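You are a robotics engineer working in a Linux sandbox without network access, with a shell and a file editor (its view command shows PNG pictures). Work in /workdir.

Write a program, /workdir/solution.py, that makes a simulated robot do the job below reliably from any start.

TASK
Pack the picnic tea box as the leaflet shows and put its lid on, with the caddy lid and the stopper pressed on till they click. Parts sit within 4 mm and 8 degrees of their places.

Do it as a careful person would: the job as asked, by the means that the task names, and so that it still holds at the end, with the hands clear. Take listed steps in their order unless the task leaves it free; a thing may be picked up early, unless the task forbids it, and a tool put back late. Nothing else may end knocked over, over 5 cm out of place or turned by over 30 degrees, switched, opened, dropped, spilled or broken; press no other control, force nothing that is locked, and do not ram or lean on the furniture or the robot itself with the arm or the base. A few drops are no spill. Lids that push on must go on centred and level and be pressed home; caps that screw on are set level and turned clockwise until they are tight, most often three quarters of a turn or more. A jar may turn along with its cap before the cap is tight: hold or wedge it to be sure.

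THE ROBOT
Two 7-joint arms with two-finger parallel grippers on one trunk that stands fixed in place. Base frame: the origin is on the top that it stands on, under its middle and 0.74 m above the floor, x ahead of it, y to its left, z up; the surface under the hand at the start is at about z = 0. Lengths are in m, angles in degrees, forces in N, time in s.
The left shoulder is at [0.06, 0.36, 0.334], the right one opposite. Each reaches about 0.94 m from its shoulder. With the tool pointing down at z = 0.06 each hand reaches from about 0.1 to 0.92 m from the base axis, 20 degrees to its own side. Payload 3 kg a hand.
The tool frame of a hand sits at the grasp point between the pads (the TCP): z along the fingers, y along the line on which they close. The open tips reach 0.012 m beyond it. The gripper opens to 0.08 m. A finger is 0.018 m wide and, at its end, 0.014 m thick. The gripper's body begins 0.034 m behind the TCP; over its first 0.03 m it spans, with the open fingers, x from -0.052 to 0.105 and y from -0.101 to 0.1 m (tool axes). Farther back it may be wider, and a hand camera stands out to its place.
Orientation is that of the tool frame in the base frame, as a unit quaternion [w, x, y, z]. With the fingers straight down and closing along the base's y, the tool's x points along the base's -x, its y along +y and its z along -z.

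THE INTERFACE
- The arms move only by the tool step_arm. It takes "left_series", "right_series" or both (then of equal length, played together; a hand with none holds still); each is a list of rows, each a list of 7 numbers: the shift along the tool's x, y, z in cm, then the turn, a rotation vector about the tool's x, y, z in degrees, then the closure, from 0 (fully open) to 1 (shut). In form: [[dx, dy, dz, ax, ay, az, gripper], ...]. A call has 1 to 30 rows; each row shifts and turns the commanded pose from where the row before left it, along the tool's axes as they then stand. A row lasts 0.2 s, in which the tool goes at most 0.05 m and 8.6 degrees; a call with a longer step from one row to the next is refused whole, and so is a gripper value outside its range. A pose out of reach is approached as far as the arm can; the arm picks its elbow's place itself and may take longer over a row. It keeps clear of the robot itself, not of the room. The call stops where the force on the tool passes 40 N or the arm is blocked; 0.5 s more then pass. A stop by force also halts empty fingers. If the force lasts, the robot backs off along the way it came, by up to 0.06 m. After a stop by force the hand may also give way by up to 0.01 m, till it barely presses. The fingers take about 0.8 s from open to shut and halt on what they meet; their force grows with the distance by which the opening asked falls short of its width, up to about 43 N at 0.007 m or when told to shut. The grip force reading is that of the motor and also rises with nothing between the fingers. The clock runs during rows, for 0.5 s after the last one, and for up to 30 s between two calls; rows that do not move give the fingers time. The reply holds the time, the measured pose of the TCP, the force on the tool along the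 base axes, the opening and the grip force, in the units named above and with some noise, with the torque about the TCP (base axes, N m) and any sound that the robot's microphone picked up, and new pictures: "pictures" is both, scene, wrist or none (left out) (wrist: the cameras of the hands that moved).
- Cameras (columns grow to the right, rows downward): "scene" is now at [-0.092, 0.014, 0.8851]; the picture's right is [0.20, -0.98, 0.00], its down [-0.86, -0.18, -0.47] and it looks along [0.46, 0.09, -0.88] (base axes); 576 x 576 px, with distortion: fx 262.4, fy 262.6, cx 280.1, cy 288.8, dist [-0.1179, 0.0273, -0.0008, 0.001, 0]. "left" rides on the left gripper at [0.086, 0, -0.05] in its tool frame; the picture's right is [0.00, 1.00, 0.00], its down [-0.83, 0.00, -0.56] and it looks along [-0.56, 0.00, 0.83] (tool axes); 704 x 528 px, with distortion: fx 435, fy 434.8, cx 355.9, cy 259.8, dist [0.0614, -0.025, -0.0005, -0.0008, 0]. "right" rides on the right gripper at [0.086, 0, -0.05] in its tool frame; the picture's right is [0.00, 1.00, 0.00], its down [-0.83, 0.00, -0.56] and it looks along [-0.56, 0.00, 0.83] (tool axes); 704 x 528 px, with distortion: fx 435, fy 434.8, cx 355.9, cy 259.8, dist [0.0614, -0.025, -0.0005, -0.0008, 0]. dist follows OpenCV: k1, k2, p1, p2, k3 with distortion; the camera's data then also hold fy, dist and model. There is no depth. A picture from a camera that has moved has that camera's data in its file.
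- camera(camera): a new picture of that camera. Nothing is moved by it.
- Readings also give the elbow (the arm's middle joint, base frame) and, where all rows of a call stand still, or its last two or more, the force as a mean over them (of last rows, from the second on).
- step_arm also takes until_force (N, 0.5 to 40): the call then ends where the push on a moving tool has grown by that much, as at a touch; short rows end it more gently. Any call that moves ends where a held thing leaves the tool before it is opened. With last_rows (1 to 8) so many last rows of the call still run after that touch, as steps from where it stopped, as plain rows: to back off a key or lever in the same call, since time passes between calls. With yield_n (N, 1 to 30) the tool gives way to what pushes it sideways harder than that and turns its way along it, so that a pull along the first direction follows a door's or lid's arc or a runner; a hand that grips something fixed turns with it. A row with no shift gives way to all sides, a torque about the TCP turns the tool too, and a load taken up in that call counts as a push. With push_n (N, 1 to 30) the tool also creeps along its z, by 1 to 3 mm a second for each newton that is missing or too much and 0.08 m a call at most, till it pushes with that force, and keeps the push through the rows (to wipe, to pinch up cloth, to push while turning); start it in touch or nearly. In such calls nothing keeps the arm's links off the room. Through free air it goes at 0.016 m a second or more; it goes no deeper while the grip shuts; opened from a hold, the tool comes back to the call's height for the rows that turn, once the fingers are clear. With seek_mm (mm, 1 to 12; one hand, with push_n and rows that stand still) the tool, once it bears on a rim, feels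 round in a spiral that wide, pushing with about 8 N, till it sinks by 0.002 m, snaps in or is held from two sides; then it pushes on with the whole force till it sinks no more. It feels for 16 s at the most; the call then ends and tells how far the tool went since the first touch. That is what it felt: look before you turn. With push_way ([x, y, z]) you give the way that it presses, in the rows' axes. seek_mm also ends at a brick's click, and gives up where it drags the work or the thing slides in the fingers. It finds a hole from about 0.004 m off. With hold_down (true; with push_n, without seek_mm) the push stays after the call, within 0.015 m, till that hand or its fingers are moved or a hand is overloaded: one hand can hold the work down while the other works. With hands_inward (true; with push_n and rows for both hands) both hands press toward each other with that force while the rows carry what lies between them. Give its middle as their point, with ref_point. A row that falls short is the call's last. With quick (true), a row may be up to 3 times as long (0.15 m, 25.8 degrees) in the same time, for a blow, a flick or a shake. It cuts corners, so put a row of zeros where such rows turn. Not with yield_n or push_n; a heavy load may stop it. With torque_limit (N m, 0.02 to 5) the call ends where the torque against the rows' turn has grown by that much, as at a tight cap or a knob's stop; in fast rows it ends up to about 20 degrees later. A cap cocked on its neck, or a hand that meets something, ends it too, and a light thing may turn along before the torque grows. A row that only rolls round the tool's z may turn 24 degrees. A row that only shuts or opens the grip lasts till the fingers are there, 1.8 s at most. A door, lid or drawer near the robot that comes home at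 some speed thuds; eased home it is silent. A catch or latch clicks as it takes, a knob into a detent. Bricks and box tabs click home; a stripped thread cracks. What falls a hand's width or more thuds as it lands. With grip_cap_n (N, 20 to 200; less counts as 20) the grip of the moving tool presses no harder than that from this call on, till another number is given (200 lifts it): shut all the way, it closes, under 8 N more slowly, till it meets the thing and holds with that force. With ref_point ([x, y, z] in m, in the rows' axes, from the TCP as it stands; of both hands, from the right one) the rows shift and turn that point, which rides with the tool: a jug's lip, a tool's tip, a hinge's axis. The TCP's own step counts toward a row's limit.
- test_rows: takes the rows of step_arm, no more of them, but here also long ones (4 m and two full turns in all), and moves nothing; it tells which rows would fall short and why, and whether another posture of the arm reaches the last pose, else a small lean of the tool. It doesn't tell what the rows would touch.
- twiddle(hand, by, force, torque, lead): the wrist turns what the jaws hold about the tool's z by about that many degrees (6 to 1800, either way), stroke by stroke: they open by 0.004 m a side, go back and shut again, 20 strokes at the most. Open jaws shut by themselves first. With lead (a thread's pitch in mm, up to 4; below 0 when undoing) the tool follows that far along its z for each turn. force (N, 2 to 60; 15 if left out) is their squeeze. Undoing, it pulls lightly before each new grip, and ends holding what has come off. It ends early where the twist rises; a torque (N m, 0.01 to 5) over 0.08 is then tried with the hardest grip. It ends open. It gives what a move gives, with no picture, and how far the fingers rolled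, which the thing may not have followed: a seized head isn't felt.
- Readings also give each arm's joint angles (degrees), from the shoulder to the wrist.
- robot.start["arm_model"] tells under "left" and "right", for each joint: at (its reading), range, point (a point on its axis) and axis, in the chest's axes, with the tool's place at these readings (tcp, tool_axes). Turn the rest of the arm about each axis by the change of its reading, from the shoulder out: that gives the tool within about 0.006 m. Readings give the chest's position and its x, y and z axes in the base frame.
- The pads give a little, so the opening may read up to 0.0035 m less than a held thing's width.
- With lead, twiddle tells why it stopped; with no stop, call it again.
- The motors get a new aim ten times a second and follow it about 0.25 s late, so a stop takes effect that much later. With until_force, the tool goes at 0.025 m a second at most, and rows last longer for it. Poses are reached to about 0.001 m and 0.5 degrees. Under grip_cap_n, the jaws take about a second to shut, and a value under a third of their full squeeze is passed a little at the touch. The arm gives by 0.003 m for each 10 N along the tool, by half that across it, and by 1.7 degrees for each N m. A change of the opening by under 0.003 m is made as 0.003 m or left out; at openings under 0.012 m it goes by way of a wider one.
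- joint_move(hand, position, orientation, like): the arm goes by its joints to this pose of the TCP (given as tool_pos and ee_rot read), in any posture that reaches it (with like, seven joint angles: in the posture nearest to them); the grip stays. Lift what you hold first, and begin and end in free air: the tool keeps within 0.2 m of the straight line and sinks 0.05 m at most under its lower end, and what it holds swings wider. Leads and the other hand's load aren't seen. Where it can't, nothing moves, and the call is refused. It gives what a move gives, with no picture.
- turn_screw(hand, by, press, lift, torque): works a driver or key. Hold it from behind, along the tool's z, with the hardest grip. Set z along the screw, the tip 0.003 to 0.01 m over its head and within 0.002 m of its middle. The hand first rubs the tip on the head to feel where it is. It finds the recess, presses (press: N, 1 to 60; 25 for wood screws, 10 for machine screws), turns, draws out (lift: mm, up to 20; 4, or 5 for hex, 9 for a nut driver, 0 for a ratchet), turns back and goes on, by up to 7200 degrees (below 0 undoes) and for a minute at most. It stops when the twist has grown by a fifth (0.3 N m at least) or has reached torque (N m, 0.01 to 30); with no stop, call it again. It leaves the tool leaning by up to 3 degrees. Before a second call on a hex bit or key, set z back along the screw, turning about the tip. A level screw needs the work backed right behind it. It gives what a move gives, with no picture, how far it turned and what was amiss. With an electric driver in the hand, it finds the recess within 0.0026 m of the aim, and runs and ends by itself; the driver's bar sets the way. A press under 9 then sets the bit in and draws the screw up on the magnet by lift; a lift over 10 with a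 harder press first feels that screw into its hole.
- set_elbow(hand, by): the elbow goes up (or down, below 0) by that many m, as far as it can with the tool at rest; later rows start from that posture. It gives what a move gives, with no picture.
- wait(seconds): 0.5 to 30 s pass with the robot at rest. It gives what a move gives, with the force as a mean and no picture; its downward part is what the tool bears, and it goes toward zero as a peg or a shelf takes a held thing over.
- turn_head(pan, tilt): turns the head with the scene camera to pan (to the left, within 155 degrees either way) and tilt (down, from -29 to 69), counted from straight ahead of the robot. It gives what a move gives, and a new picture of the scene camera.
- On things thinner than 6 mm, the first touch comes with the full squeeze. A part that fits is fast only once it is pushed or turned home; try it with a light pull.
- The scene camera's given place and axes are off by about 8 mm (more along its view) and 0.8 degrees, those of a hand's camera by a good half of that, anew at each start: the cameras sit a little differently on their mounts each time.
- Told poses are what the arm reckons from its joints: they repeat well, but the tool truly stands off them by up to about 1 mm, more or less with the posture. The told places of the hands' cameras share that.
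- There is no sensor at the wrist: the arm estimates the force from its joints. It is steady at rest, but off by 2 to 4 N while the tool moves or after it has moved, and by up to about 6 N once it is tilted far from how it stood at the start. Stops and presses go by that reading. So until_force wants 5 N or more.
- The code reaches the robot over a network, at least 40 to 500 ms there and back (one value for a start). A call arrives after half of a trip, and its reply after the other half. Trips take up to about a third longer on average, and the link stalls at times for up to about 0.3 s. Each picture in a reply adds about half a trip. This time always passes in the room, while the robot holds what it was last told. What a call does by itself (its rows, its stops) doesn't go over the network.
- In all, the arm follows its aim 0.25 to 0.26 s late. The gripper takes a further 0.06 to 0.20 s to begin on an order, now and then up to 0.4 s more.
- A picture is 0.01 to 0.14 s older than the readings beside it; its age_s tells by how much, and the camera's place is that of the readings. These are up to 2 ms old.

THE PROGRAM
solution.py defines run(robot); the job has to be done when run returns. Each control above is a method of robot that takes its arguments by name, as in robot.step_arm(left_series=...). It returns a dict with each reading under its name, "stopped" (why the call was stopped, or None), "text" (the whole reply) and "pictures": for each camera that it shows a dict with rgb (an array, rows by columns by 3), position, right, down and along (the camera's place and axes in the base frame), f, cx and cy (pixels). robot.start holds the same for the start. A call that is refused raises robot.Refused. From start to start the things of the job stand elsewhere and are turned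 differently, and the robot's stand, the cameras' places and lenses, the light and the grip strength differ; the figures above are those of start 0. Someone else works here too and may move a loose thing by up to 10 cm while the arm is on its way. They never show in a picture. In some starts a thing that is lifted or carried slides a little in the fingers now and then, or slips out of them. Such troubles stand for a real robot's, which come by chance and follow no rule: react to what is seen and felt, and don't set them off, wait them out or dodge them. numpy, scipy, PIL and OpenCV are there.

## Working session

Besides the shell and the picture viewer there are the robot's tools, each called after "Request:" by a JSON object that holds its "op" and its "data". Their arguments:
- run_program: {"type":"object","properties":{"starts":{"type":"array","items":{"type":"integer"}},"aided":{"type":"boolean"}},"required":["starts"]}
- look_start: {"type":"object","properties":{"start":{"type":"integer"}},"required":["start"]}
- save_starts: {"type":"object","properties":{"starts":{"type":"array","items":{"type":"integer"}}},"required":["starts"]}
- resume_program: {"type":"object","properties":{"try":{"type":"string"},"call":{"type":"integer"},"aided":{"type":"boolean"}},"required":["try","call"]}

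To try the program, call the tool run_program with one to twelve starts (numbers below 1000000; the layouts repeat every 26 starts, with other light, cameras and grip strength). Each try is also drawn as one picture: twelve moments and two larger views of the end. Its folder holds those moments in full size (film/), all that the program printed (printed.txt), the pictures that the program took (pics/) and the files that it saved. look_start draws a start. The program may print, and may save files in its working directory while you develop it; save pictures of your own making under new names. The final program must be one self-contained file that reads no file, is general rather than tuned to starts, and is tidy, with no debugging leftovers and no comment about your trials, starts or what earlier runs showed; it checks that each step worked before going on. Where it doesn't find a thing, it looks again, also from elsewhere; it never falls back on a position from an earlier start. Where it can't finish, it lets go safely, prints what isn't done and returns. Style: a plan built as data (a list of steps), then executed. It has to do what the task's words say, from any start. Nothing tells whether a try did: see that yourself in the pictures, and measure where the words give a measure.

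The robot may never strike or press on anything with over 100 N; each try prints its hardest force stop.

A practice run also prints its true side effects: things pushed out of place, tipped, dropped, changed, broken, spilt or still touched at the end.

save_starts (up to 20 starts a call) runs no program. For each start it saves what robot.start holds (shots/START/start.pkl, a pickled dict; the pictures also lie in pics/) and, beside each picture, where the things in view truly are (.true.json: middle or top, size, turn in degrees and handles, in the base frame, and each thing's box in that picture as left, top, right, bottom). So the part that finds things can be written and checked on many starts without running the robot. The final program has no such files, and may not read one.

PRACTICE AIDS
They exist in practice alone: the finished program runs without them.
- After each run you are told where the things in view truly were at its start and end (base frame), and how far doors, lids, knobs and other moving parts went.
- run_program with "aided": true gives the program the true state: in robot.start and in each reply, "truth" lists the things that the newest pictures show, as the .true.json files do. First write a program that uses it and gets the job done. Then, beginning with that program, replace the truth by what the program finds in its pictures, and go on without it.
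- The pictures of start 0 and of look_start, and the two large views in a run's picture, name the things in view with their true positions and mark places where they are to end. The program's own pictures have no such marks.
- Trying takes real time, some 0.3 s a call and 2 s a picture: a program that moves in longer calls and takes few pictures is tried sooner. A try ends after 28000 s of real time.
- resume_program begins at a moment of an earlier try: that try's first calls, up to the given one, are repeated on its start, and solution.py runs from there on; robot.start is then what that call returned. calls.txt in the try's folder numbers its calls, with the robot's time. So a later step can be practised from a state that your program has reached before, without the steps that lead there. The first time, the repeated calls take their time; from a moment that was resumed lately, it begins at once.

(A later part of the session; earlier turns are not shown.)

```bash
cd /workdir && cat src/c_chain.py src/e_vision.py src/e_zfind.py
```

```text
# ---------------------------------------------------------------- the arms' geometry

LINKS = [turn("x", tip) @ shift(a, 0, d) for a, d, tip in
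         [(0, 0, 0), (0, 0, -90), (0, 0.316, 90), (0.0825, 0, 90), (-0.0825, 0.384, -90), (0, 0, 90),
          (0.088, 0, 90)]]
TOOL = shift(0, 0, 0.207) @ turn("z", 180)

# Balls (x, y, z, radius; mm) that cover links 1 to 6, each in its link's frame.
LINK_BALLS = [np.array(balls) * MM for balls in (
    [(0, 0, -120, 60), (0, -40, -70, 55), (0, -30, 0, 60), (0, -80, 0, 58)],
    [(0, 0, 30, 60), (0, 0, 80, 58), (0, -70, 40, 55), (0, -120, 0, 60), (0, -170, 0, 60)],
    [(0, 0, -100, 60), (40, 30, -40, 58), (80, 60, 0, 55), (80, 20, 0, 55)],
    [(0, 0, 20, 55), (0, 0, 60, 55), (-45, 40, 30, 58), (-80, 100, 0, 58)],
    [(0, 0, -220, 58), (0, 40, -180, 48), (0, 80, -130, 32), (0, 90, -80, 32), (0, 85, 0, 48), (0, 35, 0, 50)],
    [(0, 0, 5, 50), (45, 10, 0, 50), (88, 35, 0, 48), (88, -15, 0, 48)])]
UPPER_ARM, FOREARM, WRIST = slice(0, 9), slice(15, 20), slice(20, None)

# The gripper's body, the case on its back and its camera, in the tool frame.
PALM_BALLS = MM * np.array(
    [(x, y, -42, 8) for x in (-13, 13) for y in np.linspace(-94, 94, 15)]
    + [(x, y, -78, 20) for x in (-11, 11) for y in np.linspace(-84, 84, 7)]
    + [(-44, y, z, 9) for y in (-22, 0, 22) for z in (-55, -75)]
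    + [(0, 0, -125, 47), (0, 65, -115, 30), (0, -65, -115, 30), (96, 0, -66, 21), (60, 0, -83, 12)])


def finger_balls(opening):
    finger = MM * np.array([(-4, 7, 7, 5), (4, 7, 7, 5), (0, 7, -2, 9), (0, 15, -22, 11)])
    finger[:, 1] += opening / 2
    return np.vstack([finger, finger * [1, -1, 1, 1]])


def hand_balls(opening):
    return np.vstack([PALM_BALLS, finger_balls(opening)])


def placed_balls(pose, balls):
    centres = carry(pose, balls[:, :3])
    return np.concatenate([centres, np.broadcast_to(balls[:, 3:], centres.shape[:-1] + (1,))], -1)


def gap_between(balls, others):
    """The least gap between two sets of balls."""
    a, b = balls[..., :3], others[..., :3]
    squares = (a * a).sum(-1)[..., None] + (b * b).sum(-1)[..., None, :] - 2 * a @ b.swapaxes(-1, -2)
    return (np.sqrt(np.maximum(squares, 0)) - balls[..., 3:] - others[..., None, :, 3]).min((-1, -2))


class Chain:
    """Kinematics of one arm. Its joint vectors count alike for both arms; readings are mirrored."""

    def __init__(self, model, chest):
        self.side = np.sign(model["axis"][0][2])
        self.shoulder = np.add(chest, model["point"][0])
        self.signs = np.array([self.side, 1, self.side, -1, self.side, -1, self.side])
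        self.zeros = np.array([0, 0, 0, 0, 0, 180.0, 0])
        self.low, self.high = np.sort(self.joints(np.transpose(model["range"])), axis=0)
        self.foot = Thing("foot", Loft([(0, 0, "white"), (74, 0), (74, 70), (62, 80), (62, 200), (0, 200)], 16),
                          slab(180, 140, 0, 110, "white", shift(-0.085) @ turn("z", 90)),
                          pose=shift(*self.shoulder[:2]))

    def joints(self, readings):
        return np.radians(self.signs * readings + self.zeros)

    def readings(self, joints):
        return (np.degrees(joints) - self.zeros) * self.signs

    def frames(self, joints):
        """The frames of the seven links and of the tool."""
        frames = [shift(*self.shoulder)]
        for k, link in enumerate(LINKS):
            frames.append(frames[-1] @ link @ turn("z", np.degrees(joints[..., k])))
        return np.stack(frames[1:] + [frames[-1] @ TOOL], -3)

    def tool(self, joints):
        return self.frames(joints)[..., 7, :, :]

    def balls(self, joints):
        frames = self.frames(joints)
        return np.concatenate([placed_balls(frames[..., k, :, :], balls) for k, balls in enumerate(LINK_BALLS)], -2)

    def slack(self, joints):
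        """Degrees left to the nearest joint's end."""
        return np.degrees(np.minimum(joints - self.low, self.high - joints).min(-1))

    def follow(self, poses, joints, rounds=8, keep_elbow=False):
        """Joint vectors for a stack of poses, close to the given ones, and which of them fit."""
        joints = joints.copy()
        for _ in range(rounds):
            frames = self.frames(joints)
            tool, axes = frames[:, 7], frames[:, :7, :3, 2]
            spin = Rotation.from_matrix(poses[:, :3, :3] @ tool[:, :3, :3].swapaxes(1, 2)).as_rotvec()
            error = np.hstack([poses[:, :3, 3] - tool[:, :3, 3], 0.3 * spin])
            rates = np.dstack([np.cross(axes, tool[:, None, :3, 3] - frames[:, :7, :3, 3]), 0.3 * axes])
            if keep_elbow:
                rates[:, 2] = 0
            step = (rates @ np.linalg.solve(rates.swapaxes(1, 2) @ rates + 1e-4 * np.eye(6), error[..., None]))[..., 0]
            joints += step / np.maximum(np.abs(step).max(1, keepdims=True) / 0.4, 1)
            joints[:, 3] = np.clip(joints[:, 3], -3.3, -0.5)
        return joints, np.linalg.norm(error, axis=1) < 0.5 * MM

    def reach(self, poses, elbow):
        """Joint vectors with the elbow up and swung aside by the given angles, and which of them fit."""
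        way = poses[:, :3, 2]
        wrist = poses[:, :3, 3] - 0.207 * way - self.shoulder
        outward = unit(wrist * [1, 1, 0])
        across = np.cross(UP, outward)
        offset = unit(np.cross(way, across))
        wrist -= 0.088 * offset
        span = np.clip(np.linalg.norm(wrist, axis=1), 0.2, 0.7)
        lift = np.arctan2((wrist * outward).sum(1), wrist[:, 2]) - np.arccos((span ** 2 - 0.0476) / (0.6532 * span)) - 0.255
        bend = np.arccos((0.261 - span ** 2) / 0.2566) - 3.608
        pitch = np.arctan2((way * outward).sum(1), -way[:, 2])
        roll = np.arctan2((poses[:, :3, 1] * offset).sum(1), -(poses[:, :3, 0] * offset).sum(1))
        guess = np.stack([np.radians(heading(outward)) - elbow * np.cos(lift), lift, elbow, bend, 0 * bend,
                          np.minimum(lift - bend + pitch, 3.0), roll], 1)
        joints, fits = self.follow(poses, guess, 16, keep_elbow=True)
        middle = (self.low + self.high) / 2
        return (joints - middle + np.pi) % (2 * np.pi) - np.pi + middle, fits



# ---------------------------------------------------------------- seeing

PALETTE = np.array(list(COLOURS.values()), float)
LENS = shift(0.086, 0, -0.05) @ turn("y", -34.24) @ turn("z", 90)
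DARKNESS = 12.0


def finger_things(tool, opening):
    """The fingers, with a margin, as they stand in the hand camera's way."""
    lofts = [slab(length, width, foot, top, "hand", shift(0, side * (opening / 2 + middle * MM)))
             for side in (-1, 1) for length, width, foot, top, middle in ((21, 17, -12, 13, 7), (30, 30, -50, -3, 15))]
    return Thing("fingers", *lofts, pose=tool)


def cast(things, eye, rays):
    """What rays from an eye meet first: the multiple of each ray, the material and its shaded colour."""
    quads = np.vstack([carry(thing.pose, thing.quads) for thing in things]) - eye
    materials = np.hstack([thing.materials for thing in things])
    normals = unit(np.cross(quads[:, 2] - quads[:, 0], quads[:, 3] - quads[:, 1]))
    offsets = (normals * quads[:, 0]).sum(1)
    middle = unit(unit(rays).mean(0))
    cone = angle_between(rays, middle).max() + angle_between(quads, quads[:, :1]).max(1)
    faces = np.flatnonzero((offsets < 0) & (angle_between(quads[:, 0], middle) <= cone))
    fences = np.cross(quads[faces], np.roll(quads[faces], -1, 1)).reshape(-1, 3)
    ray, face = np.nonzero((rays @ fences.T <= 1e-12).reshape(len(rays), -1, 4).all(2))
    face = faces[face]
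    along = offsets[face] / (rays[ray] * normals[face]).sum(1)
    order = [k for k in np.argsort(-along) if along[k] > 0]
    depth, material, slope = np.full(len(rays), np.inf), np.zeros(len(rays), int), np.ones(len(rays))
    depth[ray[order]], material[ray[order]], slope[ray[order]] = along[order], materials[face[order]], normals[face[order], 2]
    return depth, material, PALETTE[material] * (0.6 + 0.4 * slope[:, None])


def sample(image, pixels):
    return cv2.remap(image, pixels.astype(np.float32), None, cv2.INTER_LINEAR, borderMode=cv2.BORDER_REPLICATE)


@dataclass
class Match:
    """Points on a thing's edges, and where a picture shows these edges."""
    points: np.ndarray
    pixels: np.ndarray
    normals: np.ndarray
    weights: np.ndarray
    found: np.ndarray


class Picture:
    """A picture of a hand's camera."""

    def __init__(self, shot, arm):
        self.shot, self.arm = shot, arm
        self.rgb = cv2.GaussianBlur(shot["rgb"].astype(np.float32), (0, 0), 0.7)
        self.size = np.array(self.rgb.shape[1::-1])
        self.told = shift(*shot["position"])
        self.told[:3, :3] = np.transpose([shot["right"], shot["down"], shot["along"]])
        self.fingers = finger_things(arm.pose, arm.opening)
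        soft = np.log(cv2.GaussianBlur(self.rgb, (0, 0), 1.5) + DARKNESS)
        self.slopes = np.dstack(np.gradient(soft, axis=(1, 0)))

    @property
    def eye(self):
        return (self.told @ self.arm.mount)[:3, 3]

    def project(self, points):
        x, y, depth = np.moveaxis(carry(inverse(self.told @ self.arm.mount), points), -1, 0)
        x, y = x / np.maximum(depth, MM), y / np.maximum(depth, MM)
        k1, k2, p1, p2, _ = self.shot["dist"]
        r2 = np.minimum(x * x + y * y, 1.3)
        grow = 1 + k1 * r2 + k2 * r2 * r2 + 2 * p1 * y + 2 * p2 * x
        return np.stack([self.shot["f"] * (x * grow + p2 * r2) + self.shot["cx"],
                         self.shot["fy"] * (y * grow + p1 * r2) + self.shot["cy"]], -1)

    def contains(self, pixels):
        return ((pixels > 5) & (pixels < self.size - 6)).all(-1)

    def colours(self, points):
        """The colours that show at a grid of points; the usual one where they are out of view."""
        pixels = self.project(points)
        return np.where(self.contains(pixels)[..., None], sample(self.rgb, pixels), np.median(self.rgb, (0, 1)))

    def blockers(self, thing):
        """All else that is known to stand about."""
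        return [other for other in self.arm.scene if other.pose is not None and other.name != thing.name] + [self.fingers]

    def edges(self, thing):
        """The edge points of a thing that should show, their normals and the change of colour across them."""
        points = carry(thing.pose, thing.points)
        rays, normals = points - self.eye, thing.normals[thing.sides] @ thing.pose[:3, :3].T
        facing = (normals * rays[:, None]).sum(-1) < 0
        creased = ((normals[:, 0] * normals[:, 1]).sum(1) < 0.6) | (np.ptp(thing.materials[thing.sides], axis=1) > 0)
        chosen = np.flatnonzero(((facing.sum(1) == 1) | facing.all(1) & creased) & self.contains(self.project(points)))
        if not len(chosen):
            return chosen, np.zeros((0, 2)), np.zeros((0, 3))
        rays = rays[chosen]
        reach = np.linalg.norm(rays, axis=1, keepdims=True)
        across = unit(np.cross(rays, thing.tangents[chosen] @ thing.pose[:3, :3].T)) * reach * 1.5 / self.shot["f"]
        depth, material, colour = cast(self.blockers(thing) + [thing], self.eye, np.vstack([rays, rays - across, rays + across]))
        contrast = np.diff(np.log(colour.reshape(3, -1, 3)[1:] + DARKNESS), axis=0)[0]
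        shown = (depth[:len(rays)] > 1 - 1.5 * MM / reach[:, 0]) & (np.linalg.norm(contrast, axis=1) > 0.3)
        shown &= (material.reshape(3, -1) != MATERIALS.index("hand")).all(0)
        normals = unit(self.project(points[chosen] + across) - self.project(points[chosen]))
        return chosen[shown], normals[shown], contrast[shown]

    def match(self, thing, slide, reach):
        """Slides a thing's outline over the picture by up to `slide` pixels, then seeks each edge within `reach`."""
        chosen, normals, contrast = self.edges(thing)
        pixels = self.project(carry(thing.pose, thing.points[chosen]))
        tint = unit(contrast - 0.8 * contrast.mean(1, keepdims=True))  # Hue counts most: shadows have none.
        strength = (contrast * tint).sum(1)
        weights = np.minimum(strength, 1.2)
        if not len(chosen):
            return Match(thing.points[chosen], pixels, normals, weights, weights > 0)
        if slide:
            moves = np.array(list(product(np.arange(-slide, slide + 1, 2), repeat=2)))
            column, row = np.moveaxis(np.clip(np.round(pixels + moves[:, None]), 0, self.size - 1).astype(int), -1, 0)
            answers = (self.slopes[row, column] * (normals[:, :, None] * tint[:, None]).reshape(-1, 6)).sum(-1)
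            fits = np.clip(answers / strength, -0.05, 0.12) @ weights
            pixels = pixels + moves[(fits * (1 - 0.1 * np.linalg.norm(moves, axis=1) / slide)).argmax()]
        steps = np.arange(-reach - 3, reach + 3.1, 0.25)
        profiles = sample(self.rgb, pixels[:, None] + steps[:, None] * normals[:, None])
        profiles /= profiles.mean(1, keepdims=True) + DARKNESS
        answers = 4 * gaussian_filter1d((profiles * tint[:, None]).sum(-1), 3, axis=1, order=1)
        peaks = (answers > np.roll(answers, 1, 1)) & (answers >= np.roll(answers, -1, 1)) & (np.abs(steps) <= reach)
        answers = np.where(peaks, answers, 0)
        best = (answers * (1 - 0.4 * (steps / reach) ** 2)).argmax(1)
        found = answers[np.arange(len(best)), best] > 0.015 + 0.035 * strength
        return Match(thing.points[chosen], pixels + steps[best, None] * normals, normals, weights, found)

    def misses(self, thing, match):
        """By how many pixels the edges that were found lie beside those of the thing."""
        return ((self.project(carry(thing.pose, match.points)) - match.pixels) * match.normals).sum(1)[match.found]


def spread(x=0.0, y=0.0, z=0.0, roll=0.0, pitch=0.0, yaw=0.0):
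    """How far a pose may be off, from mm and degrees."""
    return np.r_[np.array([x, y, z]) * MM, np.radians([roll, pitch, yaw])]


def support(pictures, thing):
    """The share of a thing's edges that the pictures show where they should be, and the edges' amount."""
    matches = [picture.match(thing, 0, 2) for picture in pictures]
    amount = sum(match.weights.sum() for match in matches)
    return sum(match.weights[match.found].sum() for match in matches) / (amount + 3), amount


def fit(pictures, thing, leeway, slide=12, frame=None, mount_leeway=spread()):
    """Moves a thing (about the axes of `frame`), and the camera on its mount, till its edges fit the pictures."""
    arm = pictures[0].arm
    frame = shift(*thing.centre) if frame is None else frame
    pose, mount, scales = inverse(frame) @ thing.pose, arm.mount, np.r_[leeway, mount_leeway]
    free = np.flatnonzero(scales)

    def place(values):
        offsets = np.zeros(12)
        offsets[free] = values * scales[free]
        thing.pose, arm.mount = frame @ twist(offsets[:6]) @ pose, mount @ twist(offsets[6:])

    def errors(values, matches, softness):
        place(values)
        misses = np.hstack([picture.misses(thing, match) for picture, match in zip(pictures, matches)])
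        weights = np.hstack([match.weights[match.found] for match in matches])
        return np.r_[np.sign(misses) * np.sqrt(weights * np.log1p((misses / softness) ** 2)), values]

    values = np.zeros(len(free))
    for slide, reach, softness in ((slide, 7, 3.0), (0, 5, 1.5), (0, 3, 0.8)):
        matches = [picture.match(thing, slide, reach) for picture in pictures]
        values = least_squares(errors, values, args=(matches, softness), max_nfev=25).x
        place(values)
    return support(pictures, thing)


# ---------------------------------------------------------------- finding

TABLE = np.array([[0.0, -0.86], [0.74, 0.72]])
ON_TABLE = spread(12, 12, 0, 0, 0, 12)
TINTS = np.array([[0.3, 0.3, 0.3], [1.0, -1.0, 0.0], [0.0, 1.0, -1.0]], np.float32)


def grid(low, high, step, height):
    x, y = np.meshgrid(np.arange(low[0], high[0], step), np.arange(low[1], high[1], step), indexing="ij")
    return np.dstack([x, y, np.full(x.shape, height)])


def tints(rgb):
    """Brightness and hue, in a form that the strength and the colour of the light only add to."""
    return np.log(cv2.GaussianBlur(rgb.astype(np.float32), (0, 0), 0.7) + DARKNESS) @ TINTS.T


def sketch(things, eye, points):
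    """The tints that things should show at a grid of points, and where the hand is in the way."""
    _, material, colour = cast(things, eye, points.reshape(-1, 3) - eye)
    hidden = material.reshape(points.shape[:2]) == MATERIALS.index("hand")
    return tints(colour.reshape(points.shape)), hidden


def likeness(pictures, thing):
    """How well a thing accounts for what the pictures show around it and other things do not; 1 at best."""
    half = np.ptp(carry(thing.pose, thing.points), axis=0) @ [[0.6, 0], [0, 0.6], [0.3, 0.3]] + 0.005
    points = grid(thing.centre[:2] - half, thing.centre[:2] + half, np.sqrt(half.prod()) / 16, thing.centre[2])
    products = np.eye(2)
    for picture in pictures:
        shown = picture.contains(picture.project(points))
        if shown.any():
            bare, hidden = sketch(picture.blockers(thing), picture.eye, points)
            drawn, _ = sketch(picture.blockers(thing) + [thing], picture.eye, points)
            changes = (np.array([drawn, tints(picture.colours(points))]) - bare)[:, shown & ~hidden]
            changes = (changes - changes.sum(1, keepdims=True) / (changes.shape[1] + 1)).reshape(2, -1)
            products += changes @ changes.T
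    (drawn, shared), (_, seen) = products
    return max(shared, 0) / np.sqrt(drawn * seen) * np.sqrt(np.clip(shared / drawn, 0, 1))


def guesses(pictures, thing, tilts, area):
    """Poses at which some picture, drawn as a map, looks like the thing from above; the best come first."""
    step, margin = np.clip(thing.size / 40, 2.5 * MM, 5 * MM), thing.size / 2 + 0.025
    found, maps = [], {}
    for pose in thing.rests(tilts):
        half = step * np.ceil(np.abs(carry(pose, thing.points)[:, :2]).max(0) / step + 3)
        drawn, _ = sketch([thing.at(pose)], 20 * UP, grid(-half, half + step / 2, step, 0.0))
        height = round(0.85 * thing.heights(pose)[1], 2)
        for picture in pictures:
            if (picture, height) not in maps:
                low, high = np.clip([picture.eye[:2] - 0.45, picture.eye[:2] + 0.45], *area)
                points = grid(low - margin, high + margin, step, height)
                maps[picture, height] = points, tints(picture.colours(points))
            points, seen = maps[picture, height]
            gain = cv2.matchTemplate(seen, drawn, cv2.TM_CCOEFF) / ((drawn - drawn.mean((0, 1))) ** 2).sum()
            scores = cv2.matchTemplate(seen, drawn, cv2.TM_CCOEFF_NORMED) * np.sqrt(np.clip(gain, 0, 1))
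            peaks = (scores == cv2.dilate(scores, np.ones((9, 9)))) & (scores > 0.15)
            found += [(scores[row, column], shift(*points[row, column, :2] + half) @ pose, picture)
                      for row, column in np.argwhere(peaks)]
    return [guess[1:] for guess in sorted(found, key=lambda guess: -guess[0])]


def find(pictures, thing, tilts, area=TABLE):
    """Seeks a thing over an area of the table. Gives how sure the best find is (2 at best), and its pose."""
    finds, tried = [(0.0, None)], []
    for pose, picture in guesses(pictures, thing, tilts, area):
        twin, corners = thing.at(pose), carry(pose, [thing.low, thing.high])
        hidden = cast(picture.blockers(thing), picture.eye, twin.centre[None] - picture.eye)[0] < 1.02
        if not hidden and all(np.linalg.norm(corners - other) > 0.25 * thing.size for other in tried):
            tried.append(corners)
            finds.append((fit(pictures, twin, ON_TABLE, 4)[0] + likeness(pictures, twin), twin.pose))
            if len(tried) == 14:
                break
    return max(finds, key=itemgetter(0))


def find_leaflet(pictures, leaflet):
    """Like `find`, for the board that stands at the back of the table and faces the robot."""
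    twins = [leaflet.at(shift(x, y) @ turn("z", -90)) for x in (0.55, 0.59) for y in np.arange(-0.6, 0.5, 0.04)]
    twin = max(twins, key=lambda twin: likeness(pictures, twin))
    return fit(pictures, twin, spread(30, 30, 0, 0, 0, 4), 24)[0] + likeness(pictures, twin), twin.pose
```

```bash
cd /workdir && cat src/f_arm.py src/g_bench.py
```

```text
# ---------------------------------------------------------------- moving the arms

FULL_OPENING = 0.08
TIPS = 0.0115
HOVER = 0.2
ELBOWS = np.radians([0, 35, -35, 70, -70])


@dataclass
class Approach:
    """A way for an arm to get to one of some tool poses: straight down from a posture that hovers over it."""
    arm: "Arm"
    score: float
    choice: int
    hover: np.ndarray


def best_of(options):
    return max(filter(None, options), key=attrgetter("score"), default=None)


class Arm:
    """One arm with its gripper, its camera and what it holds."""

    def __init__(self, robot, name, scene):
        self.robot, self.name, self.scene = robot, name, scene
        self.chain = Chain(robot.start["arm_model"][name], robot.start["chest position"])
        self.parked = np.radians([-125 * self.chain.side, -10, 0, -120, 0, 110, 0])
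        self.other = None
        self.mount = np.eye(4)
        self.load, self.hold = None, None
        self.asked = FULL_OPENING
        self.failed_postures = []
        self.read(robot.start)

    def read(self, reply):
        self.pose = shift(*reply[f"{self.name}_tool_pos"])
        self.pose[:3, :3] = Rotation.from_quat(np.roll(reply[f"{self.name}_ee_rot"], -1)).as_matrix()
        self.joints = self.chain.joints(np.array(reply[f"{self.name}_joint angles"]))
        self.opening = reply[f"{self.name}_grip_width"]

    def call(self, control, **arguments):
        try:
            reply = control(**arguments)
        except self.robot.Refused as refusal:
            raise Setback(f"the {self.name} arm refused a move: {refusal}") from refusal
        self.read(reply)
        if self.load:
            self.load.move(self.pose @ self.hold)
            if self.opening < 0.8 * MM:
                load, self.load = self.load, None
                raise Lost(load, f"the {load} slipped out of the fingers")
        return reply

    def picture(self):
        self.call(self.robot.wait, seconds=0.5)
        return Picture(self.robot.camera(camera=self.name)["pictures"][self.name], self)

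    # -- straight moves

    def rows(self, pose, step):
        """Rows that take the tool straight to a pose, at most `step` in each."""
        way = inverse(self.pose) @ pose
        spin = Rotation.from_matrix(way[:3, :3]).as_rotvec()
        count = int(np.ceil(max(np.linalg.norm(way[:3, 3]) / step, np.degrees(np.linalg.norm(spin)) / 5, 1)))
        return [[*(100 * way[:3, 3] @ twist([0, 0, 0, *spin * k / count])[:3, :3] / count), *np.degrees(spin) / count]
                for k in range(count)]

    def play(self, rows, **options):
        closure = float(np.clip(1 - self.asked / FULL_OPENING, 0, 1))
        series = {f"{self.name}_series": [[*map(float, row), closure] for row in rows]}
        return self.call(self.robot.step_arm, **series, **options)

    def feel(self, pose, step, **options):
        """Goes straight toward a pose till it is there or is stopped; gives the last reply."""
        while True:
            rows = self.rows(pose, step)
            reply = self.play(rows[:30], **options)
            if reply["stopped"] or len(rows) <= 30:
                return reply

    def glide(self, pose, step=0.02, **options):
        """Goes straight to a pose, through free air."""
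        reply = self.feel(pose, step, **options)
        if np.linalg.norm((self.pose - pose)[:3, 3]) > 3 * MM:
            raise Setback(f"the {self.name} hand fell short: {reply['stopped']}")

    def rise(self, height=HOVER):
        self.glide(shift(z=max(height - self.pose[2, 3], 0)) @ self.pose)

    def grip(self, opening):
        self.asked = opening
        self.play([[0] * 6])

    # -- clearance

    def obstacles(self, ignore=None):
        return [thing for thing in self.scene if thing.pose is not None and thing not in (self.load, ignore)]

    def body_balls(self, joints):
        hand = placed_balls(self.chain.tool(joints), hand_balls(FULL_OPENING))
        return np.concatenate([self.chain.balls(joints), hand], -2)

    def hand_room(self, poses, opening, ignore=None):
        """The gaps that the palm and the fingers leave to the things, at each of a stack of tool poses."""
        things, palm = self.obstacles(ignore), placed_balls(poses, PALM_BALLS)
        return np.array([np.minimum(gap_to(things, palm), (palm[..., 2] - palm[..., 3]).min(-1)),
                         gap_to(things, placed_balls(poses, finger_balls(opening)))])

    def link_room(self, joints, balls):
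        """The gap that the links leave to the things, and the hand and the wrist to their own arm."""
        links, hand = self.chain.balls(joints), placed_balls(self.chain.tool(joints), balls)
        far_end = np.concatenate([links[:, WRIST], hand], 1)
        return np.min([gap_to(self.obstacles(), links[:, 9:]), links[:, 9:, 2].min(1) - 0.06,
                       gap_between(far_end, links[:, UPPER_ARM]), gap_between(hand, links[:, FOREARM]) + 0.02], axis=0)

    def approach(self, poses, opening=FULL_OPENING, bias=0.0, ignore=None):
        """The roomiest way to one of a stack of tool poses, or None."""
        room = self.hand_room(poses, opening, ignore)
        worth = bias + np.sqrt(np.clip(room / 0.02, 0, 1)).sum(0) * 1.5
        lifts, balls = np.maximum(HOVER - poses[:, 2, 3], 0), hand_balls(opening)
        tall = [thing for thing in self.obstacles(ignore) if thing.high[2] > HOVER / 2]
        overhead = gap_to(tall, placed_balls(shift(z=lifts) @ poses, balls))
        choices, best = np.flatnonzero((room.min(0) > MM) & (overhead > 0.005)), None
        for elbow in ELBOWS:
            if not len(choices) or best and best.score > worth[choices].max() + 2.6 - 0.4 * abs(elbow):
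                break
            hovers, fits = self.chain.reach(shift(z=lifts[choices]) @ poses[choices], np.full(len(choices), elbow))
            fits &= self.chain.slack(hovers) > 4
            for posture in self.failed_postures:
                fits &= np.abs(hovers - posture).max(1) > 0.3
            chosen, hovers = choices[fits], hovers[fits]
            if not len(chosen):
                continue
            halfway, _ = self.chain.follow(shift(z=lifts[chosen] / 2) @ poses[chosen], hovers)
            lows, fits = self.chain.follow(poses[chosen], halfway)
            slack = np.minimum(self.chain.slack(hovers), self.chain.slack(lows))
            bodies = np.concatenate([self.body_balls(hovers), self.body_balls(lows)], 1)
            apart = gap_between(bodies, self.other.body_balls(self.other.parked))
            links = np.minimum(self.link_room(hovers, balls), self.link_room(lows, balls))
            scores = worth[chosen] + np.minimum([slack / 20, links / 0.04, apart / 0.13], 1).sum(0) - 0.4 * abs(elbow)
            scores -= 0.03 * np.abs(hovers - self.joints).max(1) + 0.3 * hovers[:, 4] ** 2
            scores[~fits | (slack < 4) | (links < 0.01) | (apart < 0.06) | (lows[:, 3] > -0.62)] = -np.inf
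            k = scores.argmax()
            if np.isfinite(scores[k]):
                best = best_of([best, Approach(self, scores[k], chosen[k], hovers[k])])
        return best

    # -- moves by the joints

    def is_clear(self, start, goal):
        """Whether the straight way between two postures keeps clear, as far as its ends allow."""
        path = np.linspace(start, goal, 3 + int(np.abs(goal - start).max() / 0.04))
        balls = hand_balls(self.opening)
        if self.load:
            balls = np.vstack([balls, self.load.balls(self.hold)])
        tools = self.chain.tool(path)
        hand = placed_balls(tools, balls)
        whole = np.concatenate([self.chain.balls(path), hand], 1)
        rooms = [(gap_to(self.obstacles(), hand), 0.025), (self.link_room(path, balls), 0.025),
                 (gap_between(whole, self.other.body_balls(self.other.joints)), 0.07),
                 (hand[..., 2].min(1), 0.1), (tools[:, 2, 3] - tools[[0, -1], 2, 3].min() + 0.04, 0.0)]
        return all(room.min() > min(margin, 0.8 * room[0], 0.8 * room[-1]) - MM for room, margin in rooms)

    def route(self, goal):
        """Postures that lead to a goal: straight, by way of higher ones, or drawn in. None if none do."""
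        ends = np.array([self.joints, goal])
        raised, _ = self.chain.follow(shift(z=0.12) @ self.chain.tool(ends), ends)
        drawn_in = np.array([[end[0] + end[2] * np.cos(end[1]), -0.17, 0, -2.1, 0, 1.93, end[6]] for end in ends])
        detours = [[], raised[1:], raised[:1], raised, drawn_in[1:], drawn_in[:1], drawn_in,
                   [raised[0], *drawn_in], [*drawn_in, raised[1]], [raised[0], *drawn_in, raised[1]]]
        for detour in detours:
            stops = np.array([self.joints, *detour, goal])
            if (self.chain.slack(stops[1:]) > 2).all() and all(map(self.is_clear, stops, stops[1:])):
                return stops

    def travel(self, goal):
        """Goes to a posture if there is a clear way to it, and tells whether there was."""
        stops = self.route(goal)
        if stops is None:
            return False
        for start, end in zip(stops, stops[1:]):
            legs = int(np.ceil(np.abs(end - start)[:6].max() / 1.2 + 1e-6))
            for joints in np.linspace(start, end, legs + 1)[1:]:
                pose = self.chain.tool(joints)
                reply = self.call(self.robot.joint_move, hand=self.name, position=pose[:3, 3].tolist(),
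                                  orientation=np.roll(Rotation.from_matrix(pose[:3, :3]).as_quat(), 1).tolist(),
                                  like=self.chain.readings(joints).tolist())
                if reply["stopped"]:
                    raise Setback(f"the {self.name} arm was stopped on its way: {reply['stopped']}")
        return True

    def park(self):
        goal = np.r_[self.parked[:6], self.joints[6]]
        return np.abs(goal - self.joints).max() < 0.15 or self.travel(goal)

    def hover(self, approach):
        """Sends the other arm out of the way and goes to the start of an approach."""
        self.failed_postures.append(approach.hover)
        there = self.other.park() and self.travel(approach.hover)
        if not (there or self.park() and self.other.park() and self.travel(approach.hover)):
            raise Setback(f"the {self.name} arm found no clear way")
        self.failed_postures.pop()


# ---------------------------------------------------------------- keeping track of the things

SURVEYS = ([(0.36, -0.58), (0.36, -0.25), (0.36, 0.42), (0.36, 0.08)],
           [(0.48, 0.45), (0.22, 0.12), (0.48, -0.05), (0.22, -0.15), (0.48, -0.5), (0.2, -0.62)])
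SURE = 0.95


def views(point, distances, yaws, tilts):
    """Tool poses at which the camera looks at a point, tilted from straight down."""
    distance, yaw, tilt = np.array(list(product(distances, yaws, tilts)), float).T
    eyes = shift(*point) @ turn("z", yaw) @ turn("y", 180 - tilt) @ shift(z=-distance) @ turn("z", 90)
    return eyes @ inverse(LENS)


class Bench:
    """The two arms and what they know of the things on the table."""

    def __init__(self, robot):
        self.things = catalogue()
        scene = [*self.things.values(), *fixtures()]
        self.arms = left, right = Arm(robot, "left", scene), Arm(robot, "right", scene)
        left.other, right.other = right, left
        scene += [left.chain.foot, right.chain.foot]

    def look(self, arms, poses, bias=0.0):
        """A picture from one of some tool poses, in a list that is empty if none can be reached."""
        for _ in range(3):
            approach = best_of(arm.approach(poses, bias=bias) for arm in arms)
            if not approach:
                break
            with suppress(Setback):
                approach.arm.hover(approach)
                return [approach.arm.picture()]
        return []

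    def overview(self, spots):
        """Pictures from high over some spots of the table, each by the arm on that side."""
        yaws = np.arange(-90, 91, 30)
        return [picture for x, y in spots for picture in
                self.look([self.arms[y < 0]], views((x, y, 0), [0.55], yaws, [0]), -np.abs(yaws) / 15)]

    def calibrate(self, arm, pictures):
        """Finds how a camera sits on its mount, from views of the box from three sides."""
        box = self.things["box"]
        pictures = [picture for picture in pictures if picture.arm is arm]
        for side in (-90, 0, 100):
            poses = views(box.centre, (0.29, 0.36), side + np.arange(-40, 41, 20), (24, 12, 36))
            usual = views(box.centre, [0.29], [side], [24])
            pictures += self.look([arm], poses, -8 * np.linalg.norm((poses - usual)[:, :3, 3], axis=1))
        for slide in (56, 6):
            share, _ = fit(pictures, box, spread(15, 15, 0, 0, 0, 3), slide, mount_leeway=spread(8, 8, 10, 1, 1, 1))
        if share < 0.7:
            arm.mount = np.eye(4)
            raise Setback(f"the {arm.name} camera's pictures do not fit the box")

    def accept(self, thing, sureness, pose):
        thing.pose = pose if sureness > SURE else None
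        return sureness > SURE

    def survey(self):
        """Calibrates both cameras and finds all things."""
        box, leaflet, pictures = self.things["box"], self.things["leaflet"], []
        for arm in self.arms:
            arm.rise(0.42)
        for spots in SURVEYS:
            pictures += self.overview(spots)
            if all([self.accept(leaflet, *find_leaflet(pictures, leaflet)),
                    self.accept(box, *max((find([picture], box, [0]) for picture in pictures), key=itemgetter(0)))]):
                break
        else:
            raise Setback("the box and its leaflet were not both found")
        for arm in self.arms:
            self.calibrate(arm, pictures)
        self.accept(leaflet, *find_leaflet(pictures, leaflet))
        for thing in self.missing():
            self.accept(thing, *find(pictures, thing, thing.tilts[:1]))
        self.search(SURVEYS[1:], pictures)

    def missing(self):
        return [thing for thing in self.things.values() if thing.pose is None]

    def search(self, surveys, pictures=()):
        """Looks from one set of spots after another till nothing is missing."""
        for spots in surveys:
            if self.missing():
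                pictures = [*pictures, *self.overview(spots)]
                for thing in self.missing():
                    self.accept(thing, *find(pictures, thing, thing.tilts))
        if self.missing():
            raise Setback(f"not found: {', '.join(map(str, self.missing()))}")

    def refit(self, picture, thing, leeway, slide=12, frame=None):
        """Corrects a thing's pose by a picture. Tells whether it showed there; None if it is out of view."""
        twin = thing.at(thing.pose)
        if support([picture], twin)[1] < 12:
            return None
        sureness = fit([picture], twin, leeway, slide, frame)[0] + likeness([picture], twin)
        if sureness > 0.8:
            thing.move(twin.pose)
        return sureness > 0.8
```

```bash
cd /workdir && cat src/h_grasp.py src/i_skills.py src/j_plan.py; cat dev_truth.py
```

```text
# ---------------------------------------------------------------- choosing grasps

@dataclass
class Grasp:
    """How the fingers take a part, in mm."""
    width: float            # of what lies between the pads
    opening: float          # on the way in and out
    tips: float             # their height over the part's lowest point
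    along: float = 0.0      # the place along the part ...
    aside: float = 0.0      # ... and across it
    yaw: float = 0.0        # of the closing line, from straight across the part
    lying: bool = False     # whether it is meant for the part on its side
    cost: float = 0.0       # how much less it is liked than the plainest grasp


GRASPS = {
    "bowl": [Grasp(5, 20, 44, aside=48)],
    "caddy": [Grasp(40, 54, 33.5)],
    "caddy lid": [Grasp(46, 57, 3)],
    "tube": [Grasp(4.5, 17, 44, aside=18)],
    "whisk": [Grasp(17, 29, 60)],
    "flask": [Grasp(21, 32, 44.5)],
    "stopper": [Grasp(17, 29, 13), Grasp(17, 29, 1.5, along=24, lying=True),
                *(Grasp(17, 46, 1.5, along=14.5, yaw=yaw, lying=True, cost=3) for yaw in range(20, 180, 20))],
    "tray": [Grasp(7, 23, 21, aside=66.5)],
    "scoop case": [Grasp(15, 29, 2, along, cost=abs(along) / 30) for along in (0, -35, 35)],
    "lid": [Grasp(14, 34, 17, along, cost=abs(along) / 15) for along in (0, -28, 28)]}
LEANS = (0, *(side * lean for lean in (10, 20, 24, 30, 38, 45, 52, 60) for side in (-1, 1)))


@dataclass
class Move:
    """A way to get at a part: the approach, the tool's pose in the part's frame, and the grasp or the push."""
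    score: float
    approach: Approach
    tool: np.ndarray
    grasp: Grasp = None
    push: np.ndarray = None


def is_upright(part):
    return part.pose[2, 2] > 0.9


def leaning(lean):
    """The pose of a tool that leans about its closing line, with the tips' lowest edge at the origin's height."""
    return shift(z=TIPS * np.cos(np.radians(lean)) + 0.009 * abs(np.sin(np.radians(lean)))) @ turn("y", 180 + lean)


def level_frame(part, along, height):
    """A level frame with x along a part, at a place along it and at a height over its lowest point."""
    length = part.pose[:3, 0 if is_upright(part) else 2]
    x, y, _ = part.pose[:3, 3] + along * length
    return shift(x, y, part.heights(part.pose)[0] + height) @ turn("z", heading(length))


def holds(part):
    """All ways to grip a part as it lies, the cheapest first: cost, grasp and tool pose in the part's frame."""
    ways = []
    for grasp in GRASPS[part.name]:
        if grasp.lying != is_upright(part):
            under = inverse(part.pose) @ level_frame(part, grasp.along * MM, grasp.tips * MM) @ shift(0, grasp.aside * MM)
            for lean, flip in product(LEANS, BOTH_WAYS if grasp.aside or grasp.along else (0,)):
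                ways.append((grasp.cost + abs(lean) / 15, grasp, under @ turn("z", grasp.yaw + flip) @ leaning(lean)))
    return sorted(ways, key=itemgetter(0))


def plan_carry(arms, part, goals):
    """The best way to grip a part so that the same hand can put it down at one of a stack of poses, or None."""
    spins = part.spins if is_upright(part) else np.eye(4)[None]
    moves, dearest = [], np.inf
    for (cost, grasp, tool), arm in product(holds(part), arms):
        if cost < dearest and abs((goals[0] @ tool)[2, 1]) < 0.2:
            taking = arm.approach(part.pose @ spins @ tool, grasp.opening * MM, ignore=part)
            putting = taking and arm.approach(goals @ tool, grasp.opening * MM, ignore=part)
            if putting:
                moves.append(Move(taking.score + putting.score - cost, taking, spins[taking.choice] @ tool, grasp))
                dearest = min(dearest, cost + 1.5)
    return best_of(moves)


def openness(arms, places, ignore=None):
    """How freely a hand can work at each of some places on the table: the gap to what is in the way."""
    balls = np.array([[(x, y, 0.055, 0.1)] for x, y in places])
    from_arms = [np.linalg.norm(places - arm.chain.shoulder[:2], axis=1) - 0.28 for arm in arms]
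    return np.min([gap_to(arms[0].obstacles(ignore), balls), *from_arms], axis=0)


def free_places(arms, part, near):
    """Poses for a part, lying as it does now, at the most open places of the table near a point."""
    places = grid((0.26, -0.62), (0.56, 0.5), 0.03, 0.0).reshape(-1, 3)[:, :2]
    rest = part.rests([0 if is_upright(part) else 90])[0]
    clear = gap_to(arms[0].obstacles(), np.array([[(x, y, 0.02, part.size / 2)] for x, y in places])) > 0.01
    scores = np.minimum(openness(arms, places), 0.03) - 0.05 * np.linalg.norm(places - near[:2], axis=1) + clear
    return np.array([shift(*places[k]) @ turn("z", yaw) @ rest for k in np.argsort(-scores)[:3] for yaw in range(0, 360, 30)])


def plan_push(arms, part):
    """The best way to slide a part along the table to a more open place with shut fingers, or None."""
    middle = level_frame(part, 0.0 if is_upright(part) else part.middle[2], 2 * MM)
    bearings = range(0, 360, 30 if is_upright(part) and len(part.spins) > 4 else 90)
    moves = []
    for bearing, distance in product(bearings, (0.03, 0.06, 0.1, 0.15, 0.2)):
        frame = middle @ turn("z", bearing)
        way = np.linspace(0, distance, 9)[:, None] * frame[:3, 0]
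        gain = np.diff(openness(arms, part.centre[:2] + way[[0, -1], :2], part))[0]
        swept = placed_balls(shift(*way[1:].T), part.balls(part.pose))
        if gain < 0.01 or gap_to(arms[0].obstacles(part), swept).min() < 0.003:
            continue
        behind = carry(inverse(frame) @ part.pose, part.points)[:, 0].min() - 0.02
        leans = np.repeat(LEANS, 4)
        poses = frame @ shift(behind) @ turn("z", 90 * np.arange(len(leans))) @ np.array([*map(leaning, leans)])
        for arm in arms:
            room = [arm.hand_room(shift(*stop) @ poses, 0.0, part).min(0) for stop in way]
            start = arm.approach(poses, 0.0, np.where(np.min(room, axis=0) > 3 * MM, -np.abs(leans) / 40, -np.inf))
            if start and arm.approach(shift(*way[-1]) @ poses[[start.choice]], 0.0, ignore=part):
                tool = inverse(part.pose) @ poses[start.choice]
                moves.append(Move(start.score + 50 * gain - 5 * distance, start, tool, push=way[-1] + 0.008 * frame[:3, 0]))
    return best_of(moves)


# ---------------------------------------------------------------- handling the parts

@dataclass
class Step:
    """Puts a part on a seat of its holder (x, y, z; mm), into which it goes by `depth`."""
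    part: str
    holder: str
    seat: tuple
    depth: float
    pressed: bool = False
    by_way_of: "Step" = None


IN_HAND = spread(3, 0.7, 3, 2, 8, 2)
IN_BOX = spread(3, 3, 0, 0, 0, 0)
AS_LEFT = spread(3, 3, 3, 3, 3, 3)


class Packer(Bench):
    """Carries out the steps."""

    def seat(self, step):
        return self.things[step.holder].pose @ shift(*np.array(step.seat) * MM)

    def take(self, part, transfer):
        """Looks at a part from high and from low, grips it and lifts it."""
        arm, grasp = transfer.approach.arm, GRASPS[part.name]
        arm.hover(transfer.approach)
        arm.grip(grasp.opening * MM)
        for lift in (part.heights(part.pose)[1] + 0.045 - (part.pose @ transfer.tool)[2, 3], 0.0):
            planned = part.centre
            if not self.refit(arm.picture(), part, ON_TABLE):
                raise Lost(part, f"the {part} is not where it was")
            if np.linalg.norm(part.centre - planned) > 0.012:
                raise Setback(f"the {part} has moved")
            arm.glide(shift(z=lift) @ part.pose @ transfer.tool, *([0.02] if lift else [0.005]), **({} if lift else dict(until_force=8)))
        arm.grip(0.0)
        if not -4.5 < arm.opening / MM - grasp.width < 3:
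            raise Lost(part, f"the fingers missed the {part}")
        arm.load, arm.hold = part, inverse(arm.pose) @ part.pose
        self.check_hold(arm, arm.picture())
        arm.rise()

    def check_hold(self, arm, picture):
        """Measures how the load sits in the fingers."""
        if self.refit(picture, arm.load, IN_HAND, frame=arm.pose):
            arm.hold = inverse(arm.pose) @ arm.load.pose

    def check_holder(self, picture, holder):
        box = self.things["box"]
        if holder.name != "stand" and self.refit(picture, box, ON_TABLE) is False:
            raise Lost(box, "the box is not where it was")
        if holder is not box:
            self.refit(picture, holder, IN_BOX, 6)

    def put(self, arm, step):
        """Brings the load over its seat, lines it up by eye, lowers it till it bears and lets go."""
        part, holder, opening = arm.load, self.things[step.holder], GRASPS[step.part].opening * MM
        approach = arm.approach(self.seat(step) @ part.spins @ inverse(arm.hold), opening)
        if not approach:
            raise Setback(f"the {part} cannot be put down as it is held")
        spin = part.spins[approach.choice]
        arm.hover(approach)
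        entry = (step.depth + 6) * MM
        for lift in (entry + 0.02, entry):
            picture = arm.picture()
            self.check_hold(arm, picture)
            self.check_holder(picture, holder)
            target = self.seat(step) @ spin @ inverse(arm.hold)
            arm.glide(shift(z=arm.pose[2, 3] - target[2, 3]) @ target)
            arm.glide(shift(z=lift) @ target, 0.005, until_force=8)
        reply = arm.feel(shift(z=-3 * MM) @ target, 1.5 * MM, until_force=6)
        if step.pressed:
            for force in (12, 12):
                reply = arm.feel(shift(z=-12 * MM) @ target, 0.7 * MM, until_force=force)
        arm.load = None
        arm.grip(opening)
        arm.rise(arm.pose[2, 3] + 0.05)
        self.refit(arm.picture(), part, AS_LEFT, 6)
        arm.rise()

    def perform(self, step):
        part = self.things[step.part]
        if step.by_way_of and not is_upright(part):
            self.perform(step.by_way_of)
        stages = [(0,), (-15, 15, -30, 30), (-45, 45)] if is_upright(part) else [range(-56, 57, 4)]
        transfer = next(filter(None, (plan_transfer(self.arms, part, self.seat(step), leans) for leans in stages)), None)
        if not transfer:
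            raise Setback(f"no hand can bring the {part} to its place")
        self.take(part, transfer)
        self.put(transfer.approach.arm, step)
        if step.holder != "stand":
            self.things[step.holder].riders.append(part)

    def regroup(self, setback):
        for arm in self.arms:
            if arm.pose[2, 3] < HOVER - 0.01:
                if not arm.load:
                    arm.grip(max(arm.asked, arm.opening + 0.012))
                arm.rise()
        if isinstance(setback, Lost):
            x, y, _ = setback.thing.centre
            setback.thing.pose = None
            self.search([[(x, y)], *SURVEYS])


# ---------------------------------------------------------------- the plan

PLAN = [
    Step("bowl", "box", (*BOWL_SEAT, BOX_FLOOR), depth=8),
    Step("caddy", "bowl", (0, 0, 11), depth=2),
    Step("caddy lid", "caddy", (0, 0, 31.3), depth=11, pressed=True),
    Step("tube", "box", (*TUBE_SEAT, BOX_FLOOR), depth=8),
    Step("whisk", "tube", (0, 0, 3), depth=55),
    Step("flask", "box", (*FLASK_SEAT, BOX_FLOOR), depth=8),
    Step("stopper", "flask", (0, 0, 45), depth=11, pressed=True, by_way_of=Step("stopper", "stand", (0, 0, 11), depth=7)),
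    Step("tray", "box", (0, 0, 86), depth=6),
    Step("scoop case", "tray", (0, 0, 8), depth=12),
    Step("lid", "tray", (0, 0, 32), depth=6),
]


def run(robot):
    packer = Packer(robot)
    packer.survey()
    for step in PLAN:
        for attempt in range(3):
            try:
                packer.perform(step)
                break
            except Setback as setback:
                print(step.part, setback)
                packer.regroup(setback)
                if any(arm.load for arm in packer.arms):
                    return
import json,pickle,time
NAMES={'picnic tea box':'box','picnic tea bowl':'bowl','red tea caddy':'caddy','red caddy lid':'caddy lid','brown whisk tube':'tube','picnic whisk':'whisk','blue sweet flask':'flask','straw stopper':'stopper','inner tea tray':'tray','tea scoop case':'scoop case','tea box lid':'lid','tea box leaflet':'leaflet'}
def truth_pose(thing,t):
    c=t['centre']
    if thing.name=='leaflet': return shift(c[0],c[1],0)@turn('z',t['yaw'])@shift(0,-0.0965)
    if thing.name=='stopper' and t['tilt']>45: return shift(*c)@turn('z',t['yaw'])@turn('y',90)@shift(0,0,-0.0145)
    return shift(c[0],c[1],t['foot_top_z'][0])@turn('z',t['yaw'])
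def take_truth(things,truth):
    for t in truth:
        if t['name'] in NAMES: things[NAMES[t['name']]].pose=truth_pose(things[NAMES[t['name']]],t)
class Spy:
    def __init__(s,robot):
        s.r=robot; s.start=robot.start; s.Refused=robot.Refused; s.last=robot.start; s.moves=[]
    def __getattr__(s,n):
        f=getattr(s.r,n)
        def g(**k):
            before={h:s.last[h+'_joint angles'] for h in ('left','right')}
            try: rep=f(**k)
            except s.Refused as e:
                s.moves.append((n,k,before,None)); raise
            if 'left_joint angles' in rep:
                if n=='joint_move': s.moves.append((n,k,before,rep[k['hand']+'_joint angles'],rep['time']-s.last['time']))
                s.last=rep
            return rep
        return g
```

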